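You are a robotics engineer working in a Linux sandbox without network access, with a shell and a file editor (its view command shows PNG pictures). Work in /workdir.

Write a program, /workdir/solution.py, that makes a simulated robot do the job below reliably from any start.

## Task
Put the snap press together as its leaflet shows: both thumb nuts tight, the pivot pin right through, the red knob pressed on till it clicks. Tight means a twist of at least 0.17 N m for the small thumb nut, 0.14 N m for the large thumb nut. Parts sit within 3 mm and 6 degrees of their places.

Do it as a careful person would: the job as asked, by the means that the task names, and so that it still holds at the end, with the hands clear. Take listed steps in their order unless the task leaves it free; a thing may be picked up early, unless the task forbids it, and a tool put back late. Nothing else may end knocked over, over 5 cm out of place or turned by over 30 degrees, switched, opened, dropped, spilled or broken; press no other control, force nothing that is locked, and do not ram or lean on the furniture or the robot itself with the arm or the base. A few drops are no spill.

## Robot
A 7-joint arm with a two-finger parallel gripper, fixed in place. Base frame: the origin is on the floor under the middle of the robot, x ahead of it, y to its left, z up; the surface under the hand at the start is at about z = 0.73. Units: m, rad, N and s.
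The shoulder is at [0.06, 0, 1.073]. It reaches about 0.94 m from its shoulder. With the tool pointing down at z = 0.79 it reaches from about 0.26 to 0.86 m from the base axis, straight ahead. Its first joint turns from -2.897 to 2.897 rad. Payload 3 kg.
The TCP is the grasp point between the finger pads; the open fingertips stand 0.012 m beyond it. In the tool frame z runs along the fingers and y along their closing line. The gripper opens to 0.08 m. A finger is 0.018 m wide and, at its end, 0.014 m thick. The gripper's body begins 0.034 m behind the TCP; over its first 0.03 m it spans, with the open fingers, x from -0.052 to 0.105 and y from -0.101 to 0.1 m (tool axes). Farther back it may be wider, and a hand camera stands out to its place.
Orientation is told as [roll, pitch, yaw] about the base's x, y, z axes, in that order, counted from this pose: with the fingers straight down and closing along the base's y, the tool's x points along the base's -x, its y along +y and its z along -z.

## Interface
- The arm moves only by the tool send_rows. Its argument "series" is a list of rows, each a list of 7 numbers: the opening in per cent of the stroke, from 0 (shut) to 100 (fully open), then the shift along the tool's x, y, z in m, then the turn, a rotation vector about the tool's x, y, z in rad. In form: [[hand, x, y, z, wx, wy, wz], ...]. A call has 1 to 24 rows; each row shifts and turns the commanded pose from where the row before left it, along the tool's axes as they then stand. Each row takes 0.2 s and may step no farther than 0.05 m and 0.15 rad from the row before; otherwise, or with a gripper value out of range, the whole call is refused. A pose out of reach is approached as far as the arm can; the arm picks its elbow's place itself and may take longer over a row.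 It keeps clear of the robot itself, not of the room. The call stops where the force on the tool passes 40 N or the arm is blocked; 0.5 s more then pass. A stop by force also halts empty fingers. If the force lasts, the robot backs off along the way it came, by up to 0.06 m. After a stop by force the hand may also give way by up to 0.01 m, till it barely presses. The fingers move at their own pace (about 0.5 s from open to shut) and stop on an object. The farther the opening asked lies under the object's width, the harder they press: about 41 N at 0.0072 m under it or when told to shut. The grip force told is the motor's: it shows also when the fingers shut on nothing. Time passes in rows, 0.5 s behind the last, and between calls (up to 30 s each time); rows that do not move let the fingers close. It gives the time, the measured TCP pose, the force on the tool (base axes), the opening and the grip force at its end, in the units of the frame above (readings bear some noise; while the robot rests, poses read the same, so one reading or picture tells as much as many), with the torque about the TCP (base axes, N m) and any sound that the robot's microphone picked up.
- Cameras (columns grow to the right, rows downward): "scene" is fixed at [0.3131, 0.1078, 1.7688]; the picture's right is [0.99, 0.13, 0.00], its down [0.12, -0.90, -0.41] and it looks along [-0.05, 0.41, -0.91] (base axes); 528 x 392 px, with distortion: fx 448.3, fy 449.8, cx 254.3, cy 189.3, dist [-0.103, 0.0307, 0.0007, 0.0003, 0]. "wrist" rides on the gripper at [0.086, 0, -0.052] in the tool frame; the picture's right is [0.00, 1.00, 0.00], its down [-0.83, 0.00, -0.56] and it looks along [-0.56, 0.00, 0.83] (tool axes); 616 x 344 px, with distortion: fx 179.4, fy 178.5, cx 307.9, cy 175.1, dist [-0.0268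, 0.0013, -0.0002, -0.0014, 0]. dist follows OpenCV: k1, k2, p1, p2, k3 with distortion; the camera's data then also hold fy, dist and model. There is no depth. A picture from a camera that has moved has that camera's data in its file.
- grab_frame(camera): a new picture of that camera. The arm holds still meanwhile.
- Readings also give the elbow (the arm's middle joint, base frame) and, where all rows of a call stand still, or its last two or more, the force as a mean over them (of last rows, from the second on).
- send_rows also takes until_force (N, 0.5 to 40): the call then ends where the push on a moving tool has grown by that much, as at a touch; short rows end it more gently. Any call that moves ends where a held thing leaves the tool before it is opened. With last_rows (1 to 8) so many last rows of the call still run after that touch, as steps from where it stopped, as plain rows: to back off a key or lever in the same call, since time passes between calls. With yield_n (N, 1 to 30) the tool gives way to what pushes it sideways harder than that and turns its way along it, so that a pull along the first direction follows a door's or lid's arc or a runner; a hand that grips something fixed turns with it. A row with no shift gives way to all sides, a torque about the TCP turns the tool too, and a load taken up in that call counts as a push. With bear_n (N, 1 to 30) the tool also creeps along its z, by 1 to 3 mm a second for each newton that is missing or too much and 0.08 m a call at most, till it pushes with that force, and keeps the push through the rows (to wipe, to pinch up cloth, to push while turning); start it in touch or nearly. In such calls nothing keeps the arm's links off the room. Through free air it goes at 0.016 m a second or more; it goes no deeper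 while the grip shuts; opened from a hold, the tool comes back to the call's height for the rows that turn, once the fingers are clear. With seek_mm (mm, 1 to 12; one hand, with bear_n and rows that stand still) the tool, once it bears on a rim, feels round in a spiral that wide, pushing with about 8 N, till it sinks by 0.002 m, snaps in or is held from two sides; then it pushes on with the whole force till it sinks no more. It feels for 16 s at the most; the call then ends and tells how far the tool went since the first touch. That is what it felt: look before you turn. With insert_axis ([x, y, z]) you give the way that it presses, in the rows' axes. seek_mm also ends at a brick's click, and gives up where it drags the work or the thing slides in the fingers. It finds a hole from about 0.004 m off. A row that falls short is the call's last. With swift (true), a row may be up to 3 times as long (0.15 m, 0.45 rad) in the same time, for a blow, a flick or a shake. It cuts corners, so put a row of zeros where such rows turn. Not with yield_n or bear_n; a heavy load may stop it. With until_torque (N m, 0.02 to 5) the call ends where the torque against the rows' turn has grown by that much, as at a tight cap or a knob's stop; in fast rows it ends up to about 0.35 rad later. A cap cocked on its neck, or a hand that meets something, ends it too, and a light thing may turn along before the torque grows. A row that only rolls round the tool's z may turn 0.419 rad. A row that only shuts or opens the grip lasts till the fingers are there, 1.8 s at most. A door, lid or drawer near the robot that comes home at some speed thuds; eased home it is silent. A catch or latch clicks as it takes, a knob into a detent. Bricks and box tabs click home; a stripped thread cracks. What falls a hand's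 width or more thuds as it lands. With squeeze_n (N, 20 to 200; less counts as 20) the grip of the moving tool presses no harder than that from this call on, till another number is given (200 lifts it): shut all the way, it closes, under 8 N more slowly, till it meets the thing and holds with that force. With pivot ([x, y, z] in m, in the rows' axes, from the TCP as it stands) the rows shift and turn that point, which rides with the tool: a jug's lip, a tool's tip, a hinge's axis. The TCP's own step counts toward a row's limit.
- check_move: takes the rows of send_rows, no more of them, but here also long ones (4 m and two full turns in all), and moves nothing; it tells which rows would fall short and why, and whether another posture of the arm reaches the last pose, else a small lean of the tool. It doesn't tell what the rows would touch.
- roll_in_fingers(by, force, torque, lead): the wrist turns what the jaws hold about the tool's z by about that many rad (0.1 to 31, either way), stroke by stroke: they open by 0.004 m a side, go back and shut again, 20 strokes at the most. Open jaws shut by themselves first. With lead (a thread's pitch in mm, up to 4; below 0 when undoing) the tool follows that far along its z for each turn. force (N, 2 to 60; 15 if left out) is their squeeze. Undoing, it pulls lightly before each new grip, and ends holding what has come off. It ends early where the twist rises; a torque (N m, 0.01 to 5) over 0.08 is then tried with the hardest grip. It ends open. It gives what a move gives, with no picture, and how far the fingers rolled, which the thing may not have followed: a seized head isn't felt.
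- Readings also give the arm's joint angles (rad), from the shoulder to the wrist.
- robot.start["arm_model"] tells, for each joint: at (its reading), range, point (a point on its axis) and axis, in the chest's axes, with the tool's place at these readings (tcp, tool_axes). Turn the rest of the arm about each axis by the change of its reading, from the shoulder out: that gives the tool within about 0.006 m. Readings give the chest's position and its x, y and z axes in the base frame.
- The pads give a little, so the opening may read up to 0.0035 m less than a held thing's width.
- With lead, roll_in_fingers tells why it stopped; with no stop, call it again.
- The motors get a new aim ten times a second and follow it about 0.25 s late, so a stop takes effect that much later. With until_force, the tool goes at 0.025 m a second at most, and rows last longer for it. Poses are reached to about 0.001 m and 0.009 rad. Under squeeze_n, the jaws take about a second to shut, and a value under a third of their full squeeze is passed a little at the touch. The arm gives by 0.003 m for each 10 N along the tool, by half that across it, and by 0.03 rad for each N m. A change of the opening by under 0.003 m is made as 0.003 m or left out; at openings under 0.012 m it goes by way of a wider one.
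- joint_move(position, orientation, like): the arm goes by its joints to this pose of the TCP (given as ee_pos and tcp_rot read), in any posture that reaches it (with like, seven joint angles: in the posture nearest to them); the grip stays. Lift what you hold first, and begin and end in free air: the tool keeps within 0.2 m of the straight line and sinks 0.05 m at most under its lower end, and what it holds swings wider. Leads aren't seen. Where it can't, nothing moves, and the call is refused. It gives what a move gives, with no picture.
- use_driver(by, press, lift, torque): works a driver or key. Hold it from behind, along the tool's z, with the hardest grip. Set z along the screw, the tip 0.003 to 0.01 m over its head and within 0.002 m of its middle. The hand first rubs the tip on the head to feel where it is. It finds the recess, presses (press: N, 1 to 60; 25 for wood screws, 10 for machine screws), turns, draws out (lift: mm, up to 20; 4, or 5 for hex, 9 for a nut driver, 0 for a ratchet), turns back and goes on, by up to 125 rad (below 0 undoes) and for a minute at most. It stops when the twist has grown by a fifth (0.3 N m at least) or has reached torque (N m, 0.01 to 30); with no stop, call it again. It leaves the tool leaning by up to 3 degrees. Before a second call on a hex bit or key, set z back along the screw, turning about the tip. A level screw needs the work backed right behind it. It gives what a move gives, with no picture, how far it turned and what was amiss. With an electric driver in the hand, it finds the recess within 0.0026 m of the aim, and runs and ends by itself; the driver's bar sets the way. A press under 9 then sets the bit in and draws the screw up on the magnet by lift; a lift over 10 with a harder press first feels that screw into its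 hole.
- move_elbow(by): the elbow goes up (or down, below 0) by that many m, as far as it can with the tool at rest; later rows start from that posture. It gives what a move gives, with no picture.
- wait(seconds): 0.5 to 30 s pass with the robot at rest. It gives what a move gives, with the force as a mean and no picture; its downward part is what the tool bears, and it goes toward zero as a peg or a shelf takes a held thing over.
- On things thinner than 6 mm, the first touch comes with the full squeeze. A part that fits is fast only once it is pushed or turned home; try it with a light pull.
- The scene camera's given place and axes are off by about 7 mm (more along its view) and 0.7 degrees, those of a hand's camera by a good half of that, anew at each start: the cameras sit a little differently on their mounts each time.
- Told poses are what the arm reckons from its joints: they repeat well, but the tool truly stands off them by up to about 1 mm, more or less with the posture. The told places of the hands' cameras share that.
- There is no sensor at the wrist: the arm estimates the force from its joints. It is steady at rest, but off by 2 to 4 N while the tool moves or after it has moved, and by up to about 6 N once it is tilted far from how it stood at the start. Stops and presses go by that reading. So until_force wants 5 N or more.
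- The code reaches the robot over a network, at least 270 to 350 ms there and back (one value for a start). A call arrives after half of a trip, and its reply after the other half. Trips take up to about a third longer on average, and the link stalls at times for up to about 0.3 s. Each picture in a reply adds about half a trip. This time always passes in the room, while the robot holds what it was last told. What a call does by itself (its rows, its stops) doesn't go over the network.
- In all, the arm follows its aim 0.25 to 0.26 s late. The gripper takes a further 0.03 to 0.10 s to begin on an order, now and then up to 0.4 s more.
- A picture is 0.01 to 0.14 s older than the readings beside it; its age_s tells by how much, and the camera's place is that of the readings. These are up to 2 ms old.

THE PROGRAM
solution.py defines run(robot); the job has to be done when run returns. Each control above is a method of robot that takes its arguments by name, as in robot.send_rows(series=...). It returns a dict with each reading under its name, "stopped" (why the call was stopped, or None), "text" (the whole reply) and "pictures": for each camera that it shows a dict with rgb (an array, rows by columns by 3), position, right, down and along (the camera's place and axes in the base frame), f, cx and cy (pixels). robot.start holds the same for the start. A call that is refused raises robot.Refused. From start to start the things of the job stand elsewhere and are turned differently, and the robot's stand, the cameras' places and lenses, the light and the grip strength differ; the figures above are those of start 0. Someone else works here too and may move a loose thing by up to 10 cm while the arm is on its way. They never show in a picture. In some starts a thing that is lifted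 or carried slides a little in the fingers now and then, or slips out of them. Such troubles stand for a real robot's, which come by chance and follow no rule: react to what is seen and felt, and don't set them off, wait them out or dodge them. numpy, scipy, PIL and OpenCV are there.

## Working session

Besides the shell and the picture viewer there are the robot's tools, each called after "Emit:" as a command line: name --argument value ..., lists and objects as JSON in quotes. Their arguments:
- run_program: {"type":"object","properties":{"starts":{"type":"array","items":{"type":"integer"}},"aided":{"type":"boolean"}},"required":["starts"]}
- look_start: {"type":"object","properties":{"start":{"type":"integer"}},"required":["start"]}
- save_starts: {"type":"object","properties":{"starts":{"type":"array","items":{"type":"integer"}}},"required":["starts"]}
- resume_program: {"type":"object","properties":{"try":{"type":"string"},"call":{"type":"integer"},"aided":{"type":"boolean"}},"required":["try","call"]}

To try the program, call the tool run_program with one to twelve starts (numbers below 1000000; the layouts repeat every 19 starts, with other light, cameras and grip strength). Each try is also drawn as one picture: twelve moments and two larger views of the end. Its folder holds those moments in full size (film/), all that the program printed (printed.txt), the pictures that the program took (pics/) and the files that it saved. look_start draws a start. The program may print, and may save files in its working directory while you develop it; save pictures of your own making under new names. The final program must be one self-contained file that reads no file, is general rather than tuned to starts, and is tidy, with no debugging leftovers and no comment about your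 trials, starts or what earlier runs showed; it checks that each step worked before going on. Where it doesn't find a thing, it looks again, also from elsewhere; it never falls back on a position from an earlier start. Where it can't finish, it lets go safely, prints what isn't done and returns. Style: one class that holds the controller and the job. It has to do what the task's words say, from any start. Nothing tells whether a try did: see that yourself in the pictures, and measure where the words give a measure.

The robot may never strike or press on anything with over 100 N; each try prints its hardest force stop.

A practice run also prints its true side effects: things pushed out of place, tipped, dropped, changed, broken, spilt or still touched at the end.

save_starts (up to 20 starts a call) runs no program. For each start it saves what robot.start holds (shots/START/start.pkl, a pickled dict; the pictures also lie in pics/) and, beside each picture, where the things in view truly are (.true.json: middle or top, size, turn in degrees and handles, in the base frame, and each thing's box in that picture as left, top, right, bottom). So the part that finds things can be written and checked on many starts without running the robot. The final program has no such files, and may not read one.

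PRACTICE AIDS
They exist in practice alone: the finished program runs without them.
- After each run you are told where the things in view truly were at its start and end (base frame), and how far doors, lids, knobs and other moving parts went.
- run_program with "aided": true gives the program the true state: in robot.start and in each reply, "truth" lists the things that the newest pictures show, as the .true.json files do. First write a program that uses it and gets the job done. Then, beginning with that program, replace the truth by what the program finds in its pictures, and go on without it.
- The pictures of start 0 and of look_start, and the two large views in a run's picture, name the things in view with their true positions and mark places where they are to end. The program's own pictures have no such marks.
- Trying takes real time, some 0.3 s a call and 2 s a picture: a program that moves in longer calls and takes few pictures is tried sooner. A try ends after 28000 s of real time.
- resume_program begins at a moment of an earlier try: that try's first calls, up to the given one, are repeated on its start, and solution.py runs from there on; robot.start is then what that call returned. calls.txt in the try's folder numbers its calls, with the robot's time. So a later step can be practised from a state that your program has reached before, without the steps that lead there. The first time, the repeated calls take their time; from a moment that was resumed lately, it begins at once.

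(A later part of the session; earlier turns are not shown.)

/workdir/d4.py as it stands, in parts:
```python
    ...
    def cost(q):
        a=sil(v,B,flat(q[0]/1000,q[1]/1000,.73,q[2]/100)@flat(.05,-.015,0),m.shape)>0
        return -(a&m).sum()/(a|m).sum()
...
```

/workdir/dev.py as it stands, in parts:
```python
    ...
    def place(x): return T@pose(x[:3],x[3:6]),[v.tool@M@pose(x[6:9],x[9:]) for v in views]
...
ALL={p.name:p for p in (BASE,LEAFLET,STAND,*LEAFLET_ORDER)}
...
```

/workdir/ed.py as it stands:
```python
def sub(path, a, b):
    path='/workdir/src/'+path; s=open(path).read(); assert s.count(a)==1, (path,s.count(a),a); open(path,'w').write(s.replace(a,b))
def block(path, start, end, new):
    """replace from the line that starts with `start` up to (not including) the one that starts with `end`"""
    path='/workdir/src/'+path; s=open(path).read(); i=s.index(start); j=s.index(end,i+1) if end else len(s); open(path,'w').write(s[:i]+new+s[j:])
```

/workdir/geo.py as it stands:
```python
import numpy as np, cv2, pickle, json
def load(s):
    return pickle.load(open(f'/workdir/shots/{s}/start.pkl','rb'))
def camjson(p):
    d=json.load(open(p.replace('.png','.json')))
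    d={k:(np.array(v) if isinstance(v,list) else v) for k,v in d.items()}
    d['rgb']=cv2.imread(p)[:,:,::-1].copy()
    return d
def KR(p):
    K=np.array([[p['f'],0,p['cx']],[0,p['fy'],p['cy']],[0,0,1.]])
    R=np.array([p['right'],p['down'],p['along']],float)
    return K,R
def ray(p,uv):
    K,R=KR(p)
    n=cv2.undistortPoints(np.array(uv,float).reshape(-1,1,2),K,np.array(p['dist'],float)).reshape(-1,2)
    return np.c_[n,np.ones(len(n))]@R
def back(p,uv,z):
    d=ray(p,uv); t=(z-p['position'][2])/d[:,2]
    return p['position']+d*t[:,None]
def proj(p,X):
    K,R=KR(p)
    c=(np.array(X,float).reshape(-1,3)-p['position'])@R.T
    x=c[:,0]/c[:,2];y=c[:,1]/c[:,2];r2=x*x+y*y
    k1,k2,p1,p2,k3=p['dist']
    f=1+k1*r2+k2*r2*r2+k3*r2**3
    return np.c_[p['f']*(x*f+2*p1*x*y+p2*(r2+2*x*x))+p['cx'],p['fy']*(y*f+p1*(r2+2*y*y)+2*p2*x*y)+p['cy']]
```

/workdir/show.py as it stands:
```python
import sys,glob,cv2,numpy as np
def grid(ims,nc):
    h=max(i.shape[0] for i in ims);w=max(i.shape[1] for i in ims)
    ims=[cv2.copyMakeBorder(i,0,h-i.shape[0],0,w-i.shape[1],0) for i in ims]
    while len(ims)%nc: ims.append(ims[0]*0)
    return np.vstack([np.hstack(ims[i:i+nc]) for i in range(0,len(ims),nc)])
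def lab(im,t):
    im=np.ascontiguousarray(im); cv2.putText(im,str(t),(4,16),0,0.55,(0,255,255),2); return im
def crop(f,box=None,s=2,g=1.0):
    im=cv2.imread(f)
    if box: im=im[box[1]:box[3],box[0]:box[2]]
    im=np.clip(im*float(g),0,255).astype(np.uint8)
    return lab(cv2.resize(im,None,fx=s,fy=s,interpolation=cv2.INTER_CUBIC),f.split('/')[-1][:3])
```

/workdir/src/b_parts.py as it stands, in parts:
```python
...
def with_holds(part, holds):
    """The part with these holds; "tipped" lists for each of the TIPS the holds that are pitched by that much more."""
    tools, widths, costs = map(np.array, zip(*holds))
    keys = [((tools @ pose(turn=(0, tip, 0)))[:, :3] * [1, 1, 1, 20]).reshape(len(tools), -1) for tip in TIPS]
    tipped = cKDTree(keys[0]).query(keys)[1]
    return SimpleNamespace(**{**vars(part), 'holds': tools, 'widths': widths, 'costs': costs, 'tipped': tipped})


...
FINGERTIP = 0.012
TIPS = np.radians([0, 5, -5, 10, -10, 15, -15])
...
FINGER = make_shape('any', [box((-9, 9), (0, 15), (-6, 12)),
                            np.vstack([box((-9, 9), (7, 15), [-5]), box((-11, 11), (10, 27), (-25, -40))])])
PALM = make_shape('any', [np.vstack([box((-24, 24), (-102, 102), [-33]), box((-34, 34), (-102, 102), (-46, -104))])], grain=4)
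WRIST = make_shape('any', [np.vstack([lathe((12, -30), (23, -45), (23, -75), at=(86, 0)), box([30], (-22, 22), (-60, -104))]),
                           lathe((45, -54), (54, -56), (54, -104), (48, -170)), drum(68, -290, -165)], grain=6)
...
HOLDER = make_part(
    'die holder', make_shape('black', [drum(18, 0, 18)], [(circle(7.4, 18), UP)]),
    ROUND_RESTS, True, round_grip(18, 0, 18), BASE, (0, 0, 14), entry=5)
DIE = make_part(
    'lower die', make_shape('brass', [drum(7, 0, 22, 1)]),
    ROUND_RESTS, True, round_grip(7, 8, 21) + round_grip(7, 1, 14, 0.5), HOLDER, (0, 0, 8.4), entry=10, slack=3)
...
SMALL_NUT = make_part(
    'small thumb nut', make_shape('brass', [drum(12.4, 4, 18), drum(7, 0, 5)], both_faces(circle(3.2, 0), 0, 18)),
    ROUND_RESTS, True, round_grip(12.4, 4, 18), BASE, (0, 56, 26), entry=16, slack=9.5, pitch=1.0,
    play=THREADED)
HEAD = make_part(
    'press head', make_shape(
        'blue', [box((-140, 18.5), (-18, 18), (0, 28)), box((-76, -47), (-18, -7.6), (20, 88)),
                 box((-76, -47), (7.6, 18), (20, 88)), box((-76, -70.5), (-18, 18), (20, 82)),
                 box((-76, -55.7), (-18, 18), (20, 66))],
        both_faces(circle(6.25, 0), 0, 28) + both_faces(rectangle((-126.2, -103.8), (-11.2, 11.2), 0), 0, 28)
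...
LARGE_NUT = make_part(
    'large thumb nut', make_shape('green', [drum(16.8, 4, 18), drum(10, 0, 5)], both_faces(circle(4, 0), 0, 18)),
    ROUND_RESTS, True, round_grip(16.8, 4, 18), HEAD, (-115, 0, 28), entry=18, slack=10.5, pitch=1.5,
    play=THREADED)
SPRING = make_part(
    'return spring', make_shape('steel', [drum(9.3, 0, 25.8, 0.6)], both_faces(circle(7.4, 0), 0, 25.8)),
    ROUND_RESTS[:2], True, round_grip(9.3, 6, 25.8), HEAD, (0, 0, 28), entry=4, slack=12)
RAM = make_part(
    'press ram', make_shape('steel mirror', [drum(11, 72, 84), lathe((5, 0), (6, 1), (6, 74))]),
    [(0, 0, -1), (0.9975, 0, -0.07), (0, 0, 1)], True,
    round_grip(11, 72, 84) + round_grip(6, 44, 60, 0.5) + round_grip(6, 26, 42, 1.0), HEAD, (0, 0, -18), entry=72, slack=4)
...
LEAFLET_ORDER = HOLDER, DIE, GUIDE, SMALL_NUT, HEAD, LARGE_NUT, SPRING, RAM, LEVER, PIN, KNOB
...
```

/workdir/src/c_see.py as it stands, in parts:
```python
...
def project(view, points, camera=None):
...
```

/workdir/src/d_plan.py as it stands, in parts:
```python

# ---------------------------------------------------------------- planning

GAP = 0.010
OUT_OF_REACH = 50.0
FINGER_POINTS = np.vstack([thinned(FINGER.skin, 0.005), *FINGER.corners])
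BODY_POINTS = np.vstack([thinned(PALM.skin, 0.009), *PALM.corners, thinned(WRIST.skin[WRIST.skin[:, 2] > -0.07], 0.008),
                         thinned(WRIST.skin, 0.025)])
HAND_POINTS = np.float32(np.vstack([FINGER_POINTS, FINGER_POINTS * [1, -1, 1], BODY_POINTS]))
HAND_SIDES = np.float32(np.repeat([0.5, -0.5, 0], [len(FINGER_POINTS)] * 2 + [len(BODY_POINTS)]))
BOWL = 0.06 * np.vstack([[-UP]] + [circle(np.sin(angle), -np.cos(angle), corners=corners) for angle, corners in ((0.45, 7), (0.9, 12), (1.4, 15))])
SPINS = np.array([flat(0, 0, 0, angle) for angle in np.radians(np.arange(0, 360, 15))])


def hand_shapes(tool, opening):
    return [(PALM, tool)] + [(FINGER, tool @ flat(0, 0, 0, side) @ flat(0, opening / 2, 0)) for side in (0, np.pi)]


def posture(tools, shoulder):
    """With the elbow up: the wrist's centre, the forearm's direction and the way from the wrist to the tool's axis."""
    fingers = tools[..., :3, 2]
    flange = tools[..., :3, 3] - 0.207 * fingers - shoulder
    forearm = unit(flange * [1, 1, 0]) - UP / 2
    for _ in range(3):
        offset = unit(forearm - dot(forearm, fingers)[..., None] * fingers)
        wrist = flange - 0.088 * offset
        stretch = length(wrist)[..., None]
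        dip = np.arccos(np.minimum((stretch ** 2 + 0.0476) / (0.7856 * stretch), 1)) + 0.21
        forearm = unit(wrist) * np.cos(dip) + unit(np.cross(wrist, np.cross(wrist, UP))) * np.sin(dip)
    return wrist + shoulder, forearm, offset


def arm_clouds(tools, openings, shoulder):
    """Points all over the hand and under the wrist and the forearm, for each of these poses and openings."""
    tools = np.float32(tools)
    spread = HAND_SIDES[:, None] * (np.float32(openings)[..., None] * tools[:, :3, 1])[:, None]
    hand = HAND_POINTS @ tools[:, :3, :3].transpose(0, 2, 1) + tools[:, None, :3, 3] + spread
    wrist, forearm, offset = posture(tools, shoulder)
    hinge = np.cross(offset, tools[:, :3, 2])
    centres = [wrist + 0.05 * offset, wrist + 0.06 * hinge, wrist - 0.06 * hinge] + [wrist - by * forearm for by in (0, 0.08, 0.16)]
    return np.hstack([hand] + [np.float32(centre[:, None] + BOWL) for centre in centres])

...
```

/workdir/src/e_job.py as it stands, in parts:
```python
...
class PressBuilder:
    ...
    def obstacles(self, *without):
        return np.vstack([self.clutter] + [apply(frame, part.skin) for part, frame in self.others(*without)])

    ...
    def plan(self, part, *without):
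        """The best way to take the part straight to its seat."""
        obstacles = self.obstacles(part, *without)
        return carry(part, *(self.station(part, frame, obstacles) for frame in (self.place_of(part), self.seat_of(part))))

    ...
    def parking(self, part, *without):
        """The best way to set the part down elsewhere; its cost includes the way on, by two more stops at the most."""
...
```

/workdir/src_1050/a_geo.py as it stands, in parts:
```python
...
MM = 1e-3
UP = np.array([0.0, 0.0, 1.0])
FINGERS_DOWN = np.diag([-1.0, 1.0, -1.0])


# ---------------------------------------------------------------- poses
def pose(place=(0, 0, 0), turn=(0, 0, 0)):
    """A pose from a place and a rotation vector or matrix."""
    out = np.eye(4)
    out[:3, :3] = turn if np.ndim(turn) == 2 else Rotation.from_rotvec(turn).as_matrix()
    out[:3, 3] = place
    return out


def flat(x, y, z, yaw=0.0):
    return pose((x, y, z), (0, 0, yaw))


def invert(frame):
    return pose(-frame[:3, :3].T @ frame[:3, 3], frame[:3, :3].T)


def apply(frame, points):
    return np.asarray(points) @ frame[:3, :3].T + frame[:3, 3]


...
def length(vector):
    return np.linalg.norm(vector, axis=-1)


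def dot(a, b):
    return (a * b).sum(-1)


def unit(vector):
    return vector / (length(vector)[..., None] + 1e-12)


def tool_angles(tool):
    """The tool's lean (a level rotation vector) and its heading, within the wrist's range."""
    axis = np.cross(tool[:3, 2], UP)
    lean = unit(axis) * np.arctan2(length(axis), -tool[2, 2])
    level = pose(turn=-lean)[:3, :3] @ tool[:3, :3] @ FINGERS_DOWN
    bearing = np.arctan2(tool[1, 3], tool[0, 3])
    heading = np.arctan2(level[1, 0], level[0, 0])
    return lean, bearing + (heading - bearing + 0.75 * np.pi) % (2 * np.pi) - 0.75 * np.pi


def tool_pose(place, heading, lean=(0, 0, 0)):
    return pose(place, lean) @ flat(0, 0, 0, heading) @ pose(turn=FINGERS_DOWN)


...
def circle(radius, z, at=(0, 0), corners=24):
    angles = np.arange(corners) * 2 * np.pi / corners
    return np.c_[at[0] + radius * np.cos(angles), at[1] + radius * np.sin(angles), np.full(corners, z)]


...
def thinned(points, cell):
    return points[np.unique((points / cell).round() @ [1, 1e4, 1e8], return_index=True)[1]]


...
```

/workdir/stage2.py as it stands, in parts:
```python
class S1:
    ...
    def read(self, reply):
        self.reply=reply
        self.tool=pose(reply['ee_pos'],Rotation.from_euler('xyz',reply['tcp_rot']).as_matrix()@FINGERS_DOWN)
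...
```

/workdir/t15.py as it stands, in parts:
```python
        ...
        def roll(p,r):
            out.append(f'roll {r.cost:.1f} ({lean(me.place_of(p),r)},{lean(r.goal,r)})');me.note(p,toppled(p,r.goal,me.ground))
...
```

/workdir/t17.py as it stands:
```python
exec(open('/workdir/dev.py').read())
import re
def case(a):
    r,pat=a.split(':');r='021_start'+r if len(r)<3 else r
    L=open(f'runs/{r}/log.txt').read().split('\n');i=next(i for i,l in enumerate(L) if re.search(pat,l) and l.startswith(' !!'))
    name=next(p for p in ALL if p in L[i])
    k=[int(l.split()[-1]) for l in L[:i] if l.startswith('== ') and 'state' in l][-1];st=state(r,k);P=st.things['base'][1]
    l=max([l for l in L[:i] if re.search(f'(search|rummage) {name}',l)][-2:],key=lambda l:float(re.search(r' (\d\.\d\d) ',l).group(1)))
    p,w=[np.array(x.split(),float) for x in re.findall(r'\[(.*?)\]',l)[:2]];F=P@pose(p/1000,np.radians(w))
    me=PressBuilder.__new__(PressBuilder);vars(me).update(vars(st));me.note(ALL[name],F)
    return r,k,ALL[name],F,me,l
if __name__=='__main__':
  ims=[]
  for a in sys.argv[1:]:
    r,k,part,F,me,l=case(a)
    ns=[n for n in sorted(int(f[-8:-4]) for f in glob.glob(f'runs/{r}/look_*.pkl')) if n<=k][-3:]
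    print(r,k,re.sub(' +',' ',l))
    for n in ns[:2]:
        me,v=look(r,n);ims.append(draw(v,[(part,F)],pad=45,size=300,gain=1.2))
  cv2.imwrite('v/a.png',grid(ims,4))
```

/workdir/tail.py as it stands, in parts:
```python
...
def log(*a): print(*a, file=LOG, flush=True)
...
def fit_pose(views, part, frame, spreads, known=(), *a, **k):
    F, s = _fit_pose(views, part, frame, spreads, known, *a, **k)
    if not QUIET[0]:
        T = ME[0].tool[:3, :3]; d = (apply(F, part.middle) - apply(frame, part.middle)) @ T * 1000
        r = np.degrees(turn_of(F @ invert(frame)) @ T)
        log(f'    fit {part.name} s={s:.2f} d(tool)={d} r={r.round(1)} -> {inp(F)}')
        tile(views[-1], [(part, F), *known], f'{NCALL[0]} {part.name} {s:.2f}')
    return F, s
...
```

View /workdir/v/a.png

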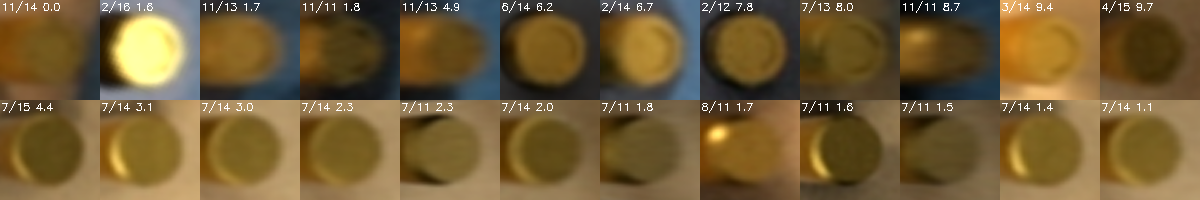

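```bash
cd /workdir && cat > t20.py <<'EOF'
exec(open('/workdir/dev.py').read())
D=pickle.load(open('faces.pkl','rb'))
def valley(v,top,span):
    away=flat(*top,np.arctan2(*(top-v.camera[:3,3])[1::-1]))
    arcs=np.array([np.roll(circle(r,0,corners=32),5,0)[:11] for r in np.linspace(*span,14)])*MM
    L=np.log(cv2.remap(v.image,project(v,apply(away,arcs)).astype(np.float32),None,cv2.INTER_CUBIC).mean(1)+15)
    return (np.minimum(np.maximum.accumulate(L),np.maximum.accumulate(L[::-1])[::-1])-L).max(0)[:2].max()
for name,spans in {HOLDER.name:[(-13,13)],DIE.name:[(2,6.5)],SMALL_NUT.name:[(-11,-3),(-11,-2)],LARGE_NUT.name:[(-15,-4)]}.items():
  part=ALL[name]
  for span in spans:
    for lo,hi in ((0,.125),(.125,.17),(.17,.25)):
        print(name[:9],span,hi,end=' ')
        for flip in (0,1):
            xs=[valley(o['view'],apply(o['F'],part.middle)+UP*(part.middle[2]-(0.004 if flip and part.pitch else 0)),span) for o in D if o['name']==name and o['flip']==flip and lo<o['dist']<=hi]
            if xs: print('|',len(xs),(np.percentile(xs,[0,10,50,90,100])*100).round(0).astype(int),end='')
        print()
EOF
python3 t20.py
```

```text
die holde (-13, 13) 0.125 | 27 [  5  82 110 150 164]| 5 [0 0 1 2 3]
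die holde (-13, 13) 0.17 | 30 [ 66  95 104 134 149]| 5 [1 1 2 3 3]
die holde (-13, 13) 0.25 | 56 [ 58  78 106 148 183]| 12 [0 1 1 3 5]
lower die (2, 6.5) 0.125 | 16 [ 0  7 14 30 39]| 20 [0 0 1 2 2]
lower die (2, 6.5) 0.17 | 21 [ 0  1 10 29 58]| 24 [0 0 0 2 4]
lower die (2, 6.5) 0.25 | 38 [ 0  0  4 18 38]| 16 [0 0 0 2 3]
small thu (-11, -3) 0.125 | 6 [0 0 1 1 1]| 2 [ 5  6 11 15 16]
small thu (-11, -3) 0.17 | 26 [0 0 0 1 1]| 6 [ 1  2 13 18 19]
small thu (-11, -3) 0.25 | 62 [0 0 0 1 2]| 15 [ 0  0  2 17 28]
small thu (-11, -2) 0.125 | 6 [0 0 1 1 1]| 2 [ 5  7 14 22 23]
small thu (-11, -2) 0.17 | 26 [0 0 0 1 1]| 6 [ 0  2 13 19 19]
small thu (-11, -2) 0.25 | 62 [0 0 0 1 2]| 15 [ 0  0  2 16 28]
large thu (-15, -4) 0.125 | 7 [0 0 1 2 2]| 2 [ 0  8 38 68 76]
large thu (-15, -4) 0.17 | 22 [0 1 2 3 4]
large thu (-15, -4) 0.25 | 60 [0 0 1 3 4]
```

```bash
cd /workdir && cat > t20.py <<'EOF'
exec(open('/workdir/dev.py').read())
D=pickle.load(open('faces.pkl','rb'))
for part in (SMALL_NUT,LARGE_NUT):
    for lo,hi in ((0,.125),(.125,.17),(.17,.25)):
        print(part.name[:9],hi,end=' ')
        for flip in (0,1):
            xs=[]
            for o in D:
                if o['name']==part.name and o['flip']==flip and lo<o['dist']<=hi:
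                    F=o['F'];G=F@pose((0,0,0.022),(np.pi,0,0))
                    s=[fit_pose([o['view']],part,H,(.001,.001,.002,.002,.002,.002),[],(2,1.5,1.5))[1] for H in (F,G)]
                    xs.append(s[0]-s[1])
            if xs: print('|',len(xs),(np.percentile(xs,[0,10,50,90,100])*100).round(0).astype(int),end='')
        print()
EOF
python3 t20.py
```

```text
small thu 0.125 | 6 [21 21 22 28 29]| 2 [0 0 2 3 4]
small thu 0.17 | 26 [18 19 27 29 30]| 6 [-14  -9  -2   2   4]
small thu 0.25 | 62 [ 4 16 23 29 34]| 15 [-9 -8 -2  4  6]
large thu 0.125 | 7 [21 23 26 28 29]| 2 [4 4 6 7 8]
large thu 0.17 | 22 [19 21 25 29 31]
large thu 0.25 | 60 [ 5 18 24 28 31]
```

```bash
cd /workdir && g() { n=$(grep -n -m$3 "$2" runs/021_start$1/log.txt | tail -1 | cut -d: -f1); echo "--- $1"; sed -n "$((n-$4)),$((n+$5))p" runs/021_start$1/log.txt | grep -vE "^ !! (work|track)|^ (plan|parking) .* .* .*: cost 5|colour|register" | sed 's/  */ /g; s/; the commanded pose.*//; s/(the readings.*//' | cut -c1-200; }; g 4 "passed its limit" 1 7 0; g 6 "passed its limit" 1 14 6; g 8 "something in the way" 1 8 0; g 8 "spring is not on" 1 16 0
```

```text
--- 4
 #17 t38 16 p=[573.8 515.5 901.8] F=[1.2 0. 0.4] Tz=0.10 w=80.0/0 
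 #20 t44 18 p=[346.2 626.4 971.6] F=[-0.3 0.6 1.8] Tz=0.01 w=80.0/0 
 #23 t51 18 p=[533. 444.7 971.7] F=[1.1 1.1 1. ] Tz=0.07 w=80.0/0 
 #26 t57 17 p=[717.5 261.5 971.7] F=[ 2.3 -0.5 0.9] Tz=0.03 w=80.0/0 
 search base 1.46 [628.02 464.7 731.21][ -0.1 0. -45.9] 1.1s
 bundle 0.80 [13.3 4.2 0. -0.2 0.4 -6.2 -1. 4.4 -0.3 -4.5 1.3 -8.3]
 bundle 0.80 [-0.5 2.4 0. -0.1 0.4 15.2 -1. 4.4 -0.3 -4.4 1.3 -8.3]
 #29 t67 21 p=[588.5 500.4 840.7] F=[ 0. -0.2 1.2] Tz=0.04 w=12.2/0 stopped in row 20: the force on the tool passed its limit at 40 N 
--- 6
 #644 t1735 17 p=[-39.99 -79.83 240.79] F=[ 0.3 1.1 -0.6] Tz=-0.16 w=80.0/0 
 #647 t1741 17 p=[219.94 -78.81 242.18] F=[2. 0. 0.3] Tz=-0.19 w=80.0/0 
 search press ram 1.89 [-324.98 27.32 4.58][ 19.4 84.3 -21. ] 8.1s TRUE off=[ 1.13 0.16 -0.4 ] tilt 86/86 at [-288.03 8. 7.97]
 rummage press ram 2.03 [-324.92 27.49 4.58][30. 80.7 -9.2] 24.9s TRUE off=[ 1.26 0.22 -0.43] tilt 86/86 at [-288.03 8. 7.97]
== fit press ram state 649
 plan press ram: cost 6.93 w22 hold [-7.47 2. 83.42] goal [-0.16 -0.87 62.03][ 0. -0. -150.2] lean 55 heading 105 (1.8s)
 parking press ram: cost 6.46 w22 hold [-6.7 1.79 79.22] goal [-350.8 -300.48 5.21][-47. 81.2 71.1] lean 6 heading -195 (10.8s)
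 plan press ram palm knob: cost 6.93 w22 hold [-7.47 2. 83.42] goal [-0.16 -0.87 62.03][ 0. -0. -150.2] lean 55 heading 105 (2.3s)
 parking press ram palm knob: cost 6.46 w22 hold [-6.7 1.79 79.22] goal [-350.8 -300.48 5.21][-47. 81.2 71.1] lean 6 heading -195 (9.9s)
 #650 t1779 24 p=[-44.61 -38.76 215.96] F=[ 0.4 0.3 -0.1] Tz=-0.09 w=32.0/0 
 #651 t1783 19 p=[-250.24 -8.54 56.92] F=[0.1 0.8 0.2] Tz=-0.15 w=32.0/0 
 fit press ram s=0.72 d(tool)=[-0.04 -0.36 0.04] r=[-0.4 -0.3 0.6] -> [-324.82 27.61 4.31][30.4 80.2 -9.7]
 track press ram TRUE off=[ 0.93 0.09 -0.49] tilt 86/86 at [-288.03 8. 7.97]
 #654 t1789 24 p=[-250.14 -19.08 47.33] F=[ 0.4 -0.5 -1.2] Tz=-0.20 w=32.0/0 stopped in row 16: the force on the tool passed its limit at 40 N 
 !! fit press ram the way is blocked: stopped in row 16: the force on the tool passed its limit at 40 N 
== recover state 654
 #655 t1791 3 p=[-251.35 -19.72 48.03] F=[ 0.5 -0.2 -1.4] Tz=-0.12 w=32.0/0 stops so far: 1, the hardest at 40 N
 #656 t1792 4 p=[-251.54 -19.84 98.23] F=[ 1.1 0.7 -2.1] Tz=-0.08 w=32.0/0 stops so far: 1, the hardest at 40 N
 #657 t1797 20 p=[ -2.85 2.93 201.09] F=[0.8 0.9 1.2] Tz=-0.01 w=80.0/0 stops so far: 1, the hardest at 40 N
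--- 8
 #186 t528 24 p=[-177.65 28.28 151.17] F=[ 1.2 -0.9 0.6] Tz=0.17 w=24.0/0 
 #187 t531 10 p=[-322.58 67.65 54.85] F=[ 0.9 -2.1 0.4] Tz=0.16 w=24.0/0 
 fit lower die s=0.70 d(tool)=[-0.13 -0.68 -0.2 ] r=[ 0.6 -0. -0.4] -> [-302.35 82.53 7.16][ 107.1 34.8 -106.3]
 track lower die TRUE off=[ 0.26 -0.65 0.42] tilt 90/90 at [-311.9 75.81 6.66]
 #190 t534 2 p=[-323.29 68.07 39.95] F=[ 0.5 -1.9 1.3] Tz=0.22 w=24.0/0 
 #191 t537 7 {'until_force': 7} p=[-322.99 68.09 16.95] F=[-0.6 -1.9 2.6] Tz=0.13 w=24.0/0 stopped in row 7: TOUCH 
 advance -> 2.3
 !! fit lower die the lower die has something in the way of the fingers
--- 8
 #744 t2137 22 p=[ 7.96 -5.59 162.38] F=[-0.2 1.1 1.2] Tz=-0.07 w=18.6/32 hardest press of base, trunk or arm so far: 36 N
 refit return spring s=0.85 MOVED from 0.53 d=[ 1.79 -0.54 0.93] r=[ 0. -0.3 -0. ] -> [ 1.97 1.08 135.55][ 0.5 -0.3 134.6] 0.2s
 fit press head s=0.71 d(tool)=[ 0.27 0.15 -0.31] r=[-0.2 -0. -0.2] -> [ 0.08 -0.35 79.95][0. 0. 0.1]
 #747 t2141 2 p=[ 5.36 -6.07 144.68] F=[0.2 0.3 1.3] Tz=0.10 w=18.6/32 hardest press of base, trunk or arm so far: 36 N
 refit return spring s=0.82 d=[-0.02 0.05 -0.04] r=[ 0. -0. -0.] -> [ -0.67 0.28 117.81][ -0.3 -0.3 135.2] 0.1s
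 fit press head s=0.68 d(tool)=[ 0.26 0.11 -0.25] r=[-0.4 -0. -0.4] -> [ 0.09 -0.01 79.93][ 0. -0. 0.4]
 #750 t2144 1 p=[ 5.76 -6.36 141.38] F=[-0.7 0.6 1.6] Tz=0.01 w=18.6/32 hardest press of base, trunk or arm so far: 36 N
 #751 t2146 7 {'until_force': 8} p=[ 5.86 -6.46 134.08] F=[0.1 0.9 3.3] Tz=-0.04 w=18.6/32 stopped in row 7: TOUCH hardest press of base, trunk or arm so far: 36 N
 advance -> -0.1
 #752 t2148 3 p=[ 5.85 -6.35 132.98] F=[0.7 0.5 1.7] Tz=-0.01 w=28.6/0 hardest press of base, trunk or arm so far: 36 N
 #753 t2149 3 p=[ 5.76 -6.69 168.28] F=[-0.4 1.2 0.3] Tz=-0.05 w=28.6/0 hardest press of base, trunk or arm so far: 36 N
 refit return spring s=0.63 d=[ 0.03 -0.49 0.24] r=[-0. -0. -0.] -> [ 0.24 0.14 108.18][ -0. -0. 135.3] 0.2s
 !! inspect return spring the return spring is not on its seat
```

```bash
cd /workdir && cat > t21.py <<'EOF'
exec(open('/workdir/t17.py').read().split("if __name__")[0])
import cProfile,pstats,resource
print({tuple(np.round(np.add(s['chest position'],s['arm_model']['point'][1]),3)) for s in (pickle.load(open(f,'rb')) for f in glob.glob('shots/*/start.pkl'))})
print(len(HAND_POINTS),len(FINGER_POINTS),{p.name:len(p.holds) for p in LEAFLET_ORDER},resource.getrusage(0).ru_maxrss/1e3)
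r,k,part,F,me,l=case('8:nut lies');me.shunned=[]
print(len(me.obstacles()))
pr=cProfile.Profile();pr.enable();me.parking(RAM);me.parking(HEAD);me.plan(SPRING);pr.disable()
pstats.Stats(pr).sort_stats('tottime').print_stats(7);print(resource.getrusage(0).ru_maxrss/1e3)
EOF
python3 t21.py | grep -v "^$" | cut -c1-260
```

```text
{(np.float64(0.06), np.float64(0.0), np.float64(1.073))}
1818 199 {'die holder': 316, 'lower die': 592, 'hem guide': 2860, 'small thumb nut': 300, 'press head': 2136, 'large thumb nut': 300, 'return spring': 324, 'press ram': 912, 'press lever': 2852, 'pivot pin': 564, 'palm knob': 254} 105.212
73556
         243996 function calls (243994 primitive calls) in 16.548 seconds
   Ordered by: internal time
   List reduced from 139 to 7 due to restriction <7>
   ncalls  tottime  percall  cumtime  percall filename:lineno(function)
      208    4.761    0.023   11.226    0.054 /workdir/src/d_plan.py:45(headroom)
      104    4.146    0.040    4.747    0.046 /workdir/src/d_plan.py:34(arm_clouds)
      520    3.316    0.006    3.316    0.006 {method 'take' of 'numpy.ndarray' objects}
     5598    2.163    0.000    2.163    0.000 {method 'reduce' of 'numpy.ufunc' objects}
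      520    0.462    0.001    0.462    0.001 {dilate}
     3560    0.442    0.000    0.442    0.000 {method 'astype' of 'numpy.ndarray' objects}
634.476
```

```bash
cd /workdir && python3 - <<'EOF'
import re,glob,collections,numpy as np
D=collections.defaultdict(list)
for f in glob.glob('runs/01[5-7]*/log.txt')+glob.glob('runs/021*/log.txt'):
    cur=None
    for l in open(f):
        if l.startswith('=='): cur=' '.join(l.split()[1:-2])
        if 'inspect ->' in l and cur.startswith('fit'): D[cur].append(float(l.split()[-1]))
for k,v in D.items(): print(k,len(v),np.sort(v)[[0,len(v)//2,-3,-2,-1]])
EOF
cat > /tmp/e.py <<'EOF'
exec(open('/workdir/ed.py').read())
# ---- geometry: the heading follows the wrist's real roll
block('a_geo.py','def tool_angles','def tool_pose','')
sub('a_geo.py',"FINGERS_DOWN = np.diag([-1.0, 1.0, -1.0])\n","FINGERS_DOWN = np.diag([-1.0, 1.0, -1.0])\nSHOULDER = np.array([0.06, 0.0, 1.073])\n")
sub('a_geo.py',"def tool_pose","def wrapped(angle):\n    return (angle + np.pi) % (2 * np.pi) - np.pi\n\n\ndef tool_pose")
open('/workdir/src/d_plan.py','w').write('''

# ---------------------------------------------------------------- planning

GAP = 0.010
STROKE = 0.08
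OUT_OF_REACH = 50.0
MARGINS = 0.002, 0.004, 0.008, 0.014
FINGER_POINTS = np.vstack([thinned(FINGER.skin, 0.005), *FINGER.corners])
BODY_POINTS = np.vstack([thinned(PALM.skin, 0.009), *PALM.corners, thinned(WRIST.skin[WRIST.skin[:, 2] > -0.07], 0.008),
                         thinned(WRIST.skin, 0.025)])
HAND_POINTS = np.float32(np.vstack([FINGER_POINTS, FINGER_POINTS * [1, -1, 1], BODY_POINTS]))
HAND_SIDES = np.float32(np.repeat([0.5, -0.5, 0], [len(FINGER_POINTS)] * 2 + [len(BODY_POINTS)]))
HAND_CORNERS = HAND_POINTS[ConvexHull(HAND_POINTS).vertices]
BOWL = 0.06 * np.vstack([[-UP]] + [circle(np.sin(angle), -np.cos(angle), corners=corners)
                                   for angle, corners in ((0.45, 7), (0.9, 12), (1.4, 15))])
SPINS = np.array([flat(0, 0, 0, angle) for angle in np.radians(np.arange(0, 360, 15))])


def hand_shapes(tool, opening):
    return [(PALM, tool)] + [(FINGER, tool @ flat(0, 0, 0, side) @ flat(0, opening / 2, 0)) for side in (0, np.pi)]


def posture(tools):
    """With the elbow up: the wrist's centre, the forearm's direction and the way from the wrist to the tool's axis."""
    fingers = tools[..., :3, 2]
    flange = tools[..., :3, 3] - 0.207 * fingers - SHOULDER
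    forearm = unit(flange * [1, 1, 0]) - UP / 2
    for _ in range(3):
        offset = unit(forearm - dot(forearm, fingers)[..., None] * fingers)
        wrist = flange - 0.088 * offset
        stretch = length(wrist)[..., None]
        dip = np.arccos(np.minimum((stretch ** 2 + 0.0476) / (0.7856 * stretch), 1)) + 0.21
        forearm = unit(wrist) * np.cos(dip) + unit(np.cross(wrist, np.cross(wrist, UP))) * np.sin(dip)
    return wrist + SHOULDER, forearm, offset


def wrist_roll(tools):
    """How far the last joint is from the middle of its range, counted like a heading."""
    offset, camera_side = posture(tools)[2], tools[..., :3, 0]
    return wrapped(np.arctan2(dot(np.cross(offset, camera_side), tools[..., :3, 2]), -dot(offset, camera_side)) - np.pi / 4)


def strain(tools):
    """A cost that grows as the arm nears the end of its reach or of its wrist's ranges."""
    wrist, forearm, _ = posture(tools)
    stretch, roll = length(wrist - SHOULDER), abs(wrist_roll(tools))
    bend = np.arccos(np.clip(dot(forearm, tools[..., :3, 2]), -1, 1))
    nearness = np.array([(stretch - 0.685) / 0.032, (0.3 - stretch) / 0.07, (roll - 2.3) / 0.42, (0.55 - bend) / 0.35])
    return (np.maximum(nearness, 0) ** 2 + OUT_OF_REACH * (nearness > 1)).sum(0) + 0.01 * roll


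def tool_angles(tool):
    """The tool's lean (a level rotation vector) and its heading, counted on through the wrist's range."""
    axis = np.cross(tool[:3, 2], UP)
    lean = unit(axis) * np.arctan2(length(axis), -tool[2, 2])
    level = pose(turn=-lean)[:3, :3] @ tool[:3, :3] @ FINGERS_DOWN
    about = np.arctan2(tool[1, 3], tool[0, 3]) + np.pi / 4 + wrist_roll(tool)
    return lean, about + wrapped(np.arctan2(level[1, 0], level[0, 0]) - about)


def between(start, end, step, turn=0.14):
    """The tool's poses on the way, so far apart at the most; the heading keeps within the wrist's range."""
    (lean, heading), (last_lean, last_heading) = tool_angles(start), tool_angles(end)
    shift = end[:3, 3] - start[:3, 3]
    count = 1 + int(max(length(shift) / step, (abs(last_heading - heading) + length(last_lean - lean)) / turn))
    return [tool_pose(start[:3, 3] + share * shift, heading + share * (last_heading - heading),
                      lean + share * (last_lean - lean)) for share in np.arange(1, count + 1) / count]


def arm_clouds(tools, openings):
    """Points all over the hand and under the wrist and the forearm, for each of these poses and openings."""
    tools = np.float32(tools)
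    spread = HAND_SIDES[:, None] * (np.float32(openings)[..., None] * tools[:, :3, 1])[:, None]
    hand = HAND_POINTS @ tools[:, :3, :3].transpose(0, 2, 1) + tools[:, None, :3, 3] + spread
    wrist, forearm, offset = posture(tools)
    hinge = np.cross(offset, tools[:, :3, 2])
    centres = [wrist + 0.05 * offset, wrist + 0.06 * hinge, wrist - 0.06 * hinge] + [wrist - by * forearm for by in (0, 0.08, 0.16)]
    return np.hstack([hand] + [np.float32(centre[:, None] + BOWL) for centre in centres])


def make_relief(points, ground, margins):
    """For each sideways margin, a map of the heights of the points on the ground."""
    cell = margins[0] / 2
    rim = round(margins[-1] / cell) + 2
    low = points[:, :2].min(0) - rim * cell
    cells = np.round((points[:, :2] - low) / cell).astype(int)
    maps = [np.full(cells.max(0) + rim + 1, ground, np.float32)]
    np.maximum.at(maps[0], tuple(cells.T), np.float32(points[:, 2]))
    for more in np.diff([0, *margins]):
        maps.append(cv2.dilate(maps[-1], cv2.getStructuringElement(cv2.MORPH_ELLIPSE, (2 * round(more / cell) + 1,) * 2)))
    return SimpleNamespace(low=np.float32(low - cell / 2), cell=cell, ground=ground, maps=maps[1:])


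def headroom(clouds, relief):
    """For each of the relief's margins, how far each cloud of points stands over it."""
    size = relief.maps[0].shape
    rows, columns = (((clouds[..., i] - relief.low[i]) / relief.cell).astype(np.int32).clip(0, size[i] - 1) for i in (0, 1))
    index = rows * size[1] + columns
    return np.array([(clouds[..., 2] - heights.take(index)).min(1) for heights in relief.maps])


def station(part, frame, room):
    """For each hold of the part at this pose, the best pose of the tool, coming from above, and its cost.

    The room has a relief, walls and shunned poses. Only poses that may be the best are tested against it.
    """
    tools = (frame @ (SPINS if part.round else SPINS[:1]))[None] @ part.holds[:, None]
    lean = np.arccos(np.clip(-tools[..., 2, 2], -1, 1))
    costs = (lean / 0.5) ** 2 + (tools[..., 2, 1] / 0.2) ** 2 + OUT_OF_REACH * (lean > 1.15)
    for other in room.shunned:
        costs += 2 * np.exp(-((tools - other)[..., :3, :] ** 2).sum(-2) @ [2, 2, 2, 400])
    likely = tools[costs < 8]
    grounded = (likely[:, 2, :3] @ HAND_CORNERS.T).min(1) + likely[:, 2, 3] < room.ground
    costs[costs < 8] += strain(likely) + OUT_OF_REACH * grounded
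    costs[costs >= 8] = OUT_OF_REACH
    untested, own = costs < 8, make_relief(apply(frame, part.skin), room.ground, MARGINS[:1])
    while True:
        best = np.arange(len(costs)), costs.argmin(1)
        batch = tuple(index[untested[best]][:100] for index in best)
        if not len(batch[0]):
            return SimpleNamespace(frame=frame, tools=tools[best], costs=costs[best])
        clouds = arm_clouds(tools[batch], part.widths[batch[0]] + GAP)
        rooms = headroom(clouds, room)
        walled = (clouds[:, ::3] @ room.walls[:3] + room.walls[3]).min((1, 2)) < 0.03
        blocked = walled | (np.minimum(rooms[0], headroom(clouds, own)[0]) < 0.0007)
        costs[batch] += OUT_OF_REACH * blocked + [0.8, 0.4, 0.15] @ np.clip(1 - rooms[1:] / 0.003, 0, 1)
        untested[batch] = False


def carry(part, start, end, tips=1):
    """The best way to take the part from one station to another in one hold; it may arrive at so many of the TIPS."""
    costs = part.costs + start.costs + end.costs[part.tipped[:tips]] + (TIPS[:tips, None] / 0.13) ** 2
    tip, best = np.unravel_index(costs.argmin(), costs.shape)
    hold = invert(start.frame) @ start.tools[best]
    return SimpleNamespace(cost=costs[tip, best], hold=hold, width=part.widths[best],
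                           goal=end.tools[part.tipped[tip, best]] @ invert(hold))


def best_stop(part, start, stops, onward, tips=len(TIPS)):
    """The best way to one of the stations on the bench, given what the way on from each of them costs."""
    routes = [carry(part, start, stop, tips) for stop in stops]
    for route, more in zip(routes, onward):
        route.cost += more
    return min(routes, key=lambda route: route.cost)


def roughly_held(part, frame):
    """The part with holds all round its bulk, as it lies; it may turn as the fingers shut in these."""
    skin, holds = apply(frame, part.skin[::1 + len(part.skin) // 2000]), []
    for heading, pitch in product(np.radians(np.arange(0, 360, 15)), np.radians([-40, -30, -20, -10, 0, 15, 30])):
        tool = tool_pose(skin.mean(0), heading) @ pose(turn=(0, pitch, 0))
        points = apply(invert(tool), skin)
        for aside, (depth, past_middle) in product(np.linspace(-0.45, 0.45, 7) * part.radius, ((0.012, 0.003), (0.02, 0.007))):
            slab = points[abs(points[:, 0] - aside) < 0.009]
            if len(slab) > 20:
                tip = min(slab[:, 2].min() + depth, slab[:, 2].mean() + past_middle)
                across = slab[slab[:, 2] < tip, 1]
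                hold = invert(frame) @ tool @ flat(aside, (across.min() + across.max()) / 2, tip - FINGERTIP)
                offset = length(apply(frame @ hold, [0, 0, 0])[:2] - skin.mean(0)[:2])
                holds.append((hold, np.ptp(across), 60 * (np.ptp(across) + offset - past_middle)))
    rough = with_holds(part, [hold for hold in holds if hold[1] < STROKE - GAP])
    rough.round = False
    return rough


def peered_at(part):
    """The round part with poses of the open hand, as holds, from which the camera sees its top; near ones cost less."""
    top = part.skin[:, 2].max()
    return with_holds(part, [(tool_pose((0.086 - 0.6 * away, 0, top + 0.8 * away - 0.052), 0), STROKE - GAP, 60 * away)
                             for away in np.arange(0.06, 0.2, 0.01)])


def rolling_over(part, frame):
    """The poses of a part as it rolls about its lower edge, from its side till it would drop onto its foot."""
    side = np.sign(frame[2, 1])
    edge = frame @ flat(0, -side * part.skin[:, 1].max(), 0)
    return [edge @ pose(turn=(-side * angle, 0, 0)) @ invert(edge) @ frame for angle in np.linspace(0, 1.26, 19)]


def widest_stroke(place, opening, room):
    """The pose at this place from which the hand can roll farthest clockwise, and how far."""
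    step = 0.02
    tools = np.array([tool_pose(place, heading) for heading in np.arctan2(place[1], place[0]) + np.arange(3.2, -1.7, -step)])
    free = headroom(arm_clouds(tools, opening), room)[0] > 0.0005
    runs = np.cumsum(free) - np.maximum.accumulate(np.cumsum(free) * ~free)
    steps = min(runs.max() - 1, 140)
    return tools[runs.argmax() - (runs.max() + steps) // 2], steps * step
''')
EOF
python3 /tmp/e.py; python3 - <<'EOF'
exec(open('/workdir/dev.py').read())
for h in (-1.5,-1,0,1,2,3): T=tool_pose((0.5,0,0.8),h);print(h,round(float(wrist_roll(T)),2),round(float(tool_angles(T)[1]),2))
print(len(HAND_CORNERS))
EOF
```

```text
fit die holder 15 [-0.1 -0.   0.1  0.1  0.2]
fit lower die 14 [-0.1  0.1  1.3  1.4  9.8]
fit hem guide 13 [-0.4 -0.1 -0.  -0.   0.1]
fit small thumb nut 23 [-4.4  5.7  6.1  6.1  6.3]
fit press head 11 [-0.4 -0.1  0.2  1.5  1.7]
fit large thumb nut 17 [5.1 7.6 8.1 9.3 9.5]
fit return spring 12 [-1.7 -0.1  0.2  0.3  0.5]
fit press ram 9 [-2.6 -0.2  0.  -0.  -0. ]
fit press lever 7 [-0.4  0.4  0.4  0.7  1.1]
fit pivot pin 8 [0.  2.8 3.6 4.2 6.1]
-1.5 -2.29 -1.5
-1 -1.79 -1.0
0 -0.79 0.0
1 0.21 1.0
2 1.21 2.0
3 2.21 3.0
73
```

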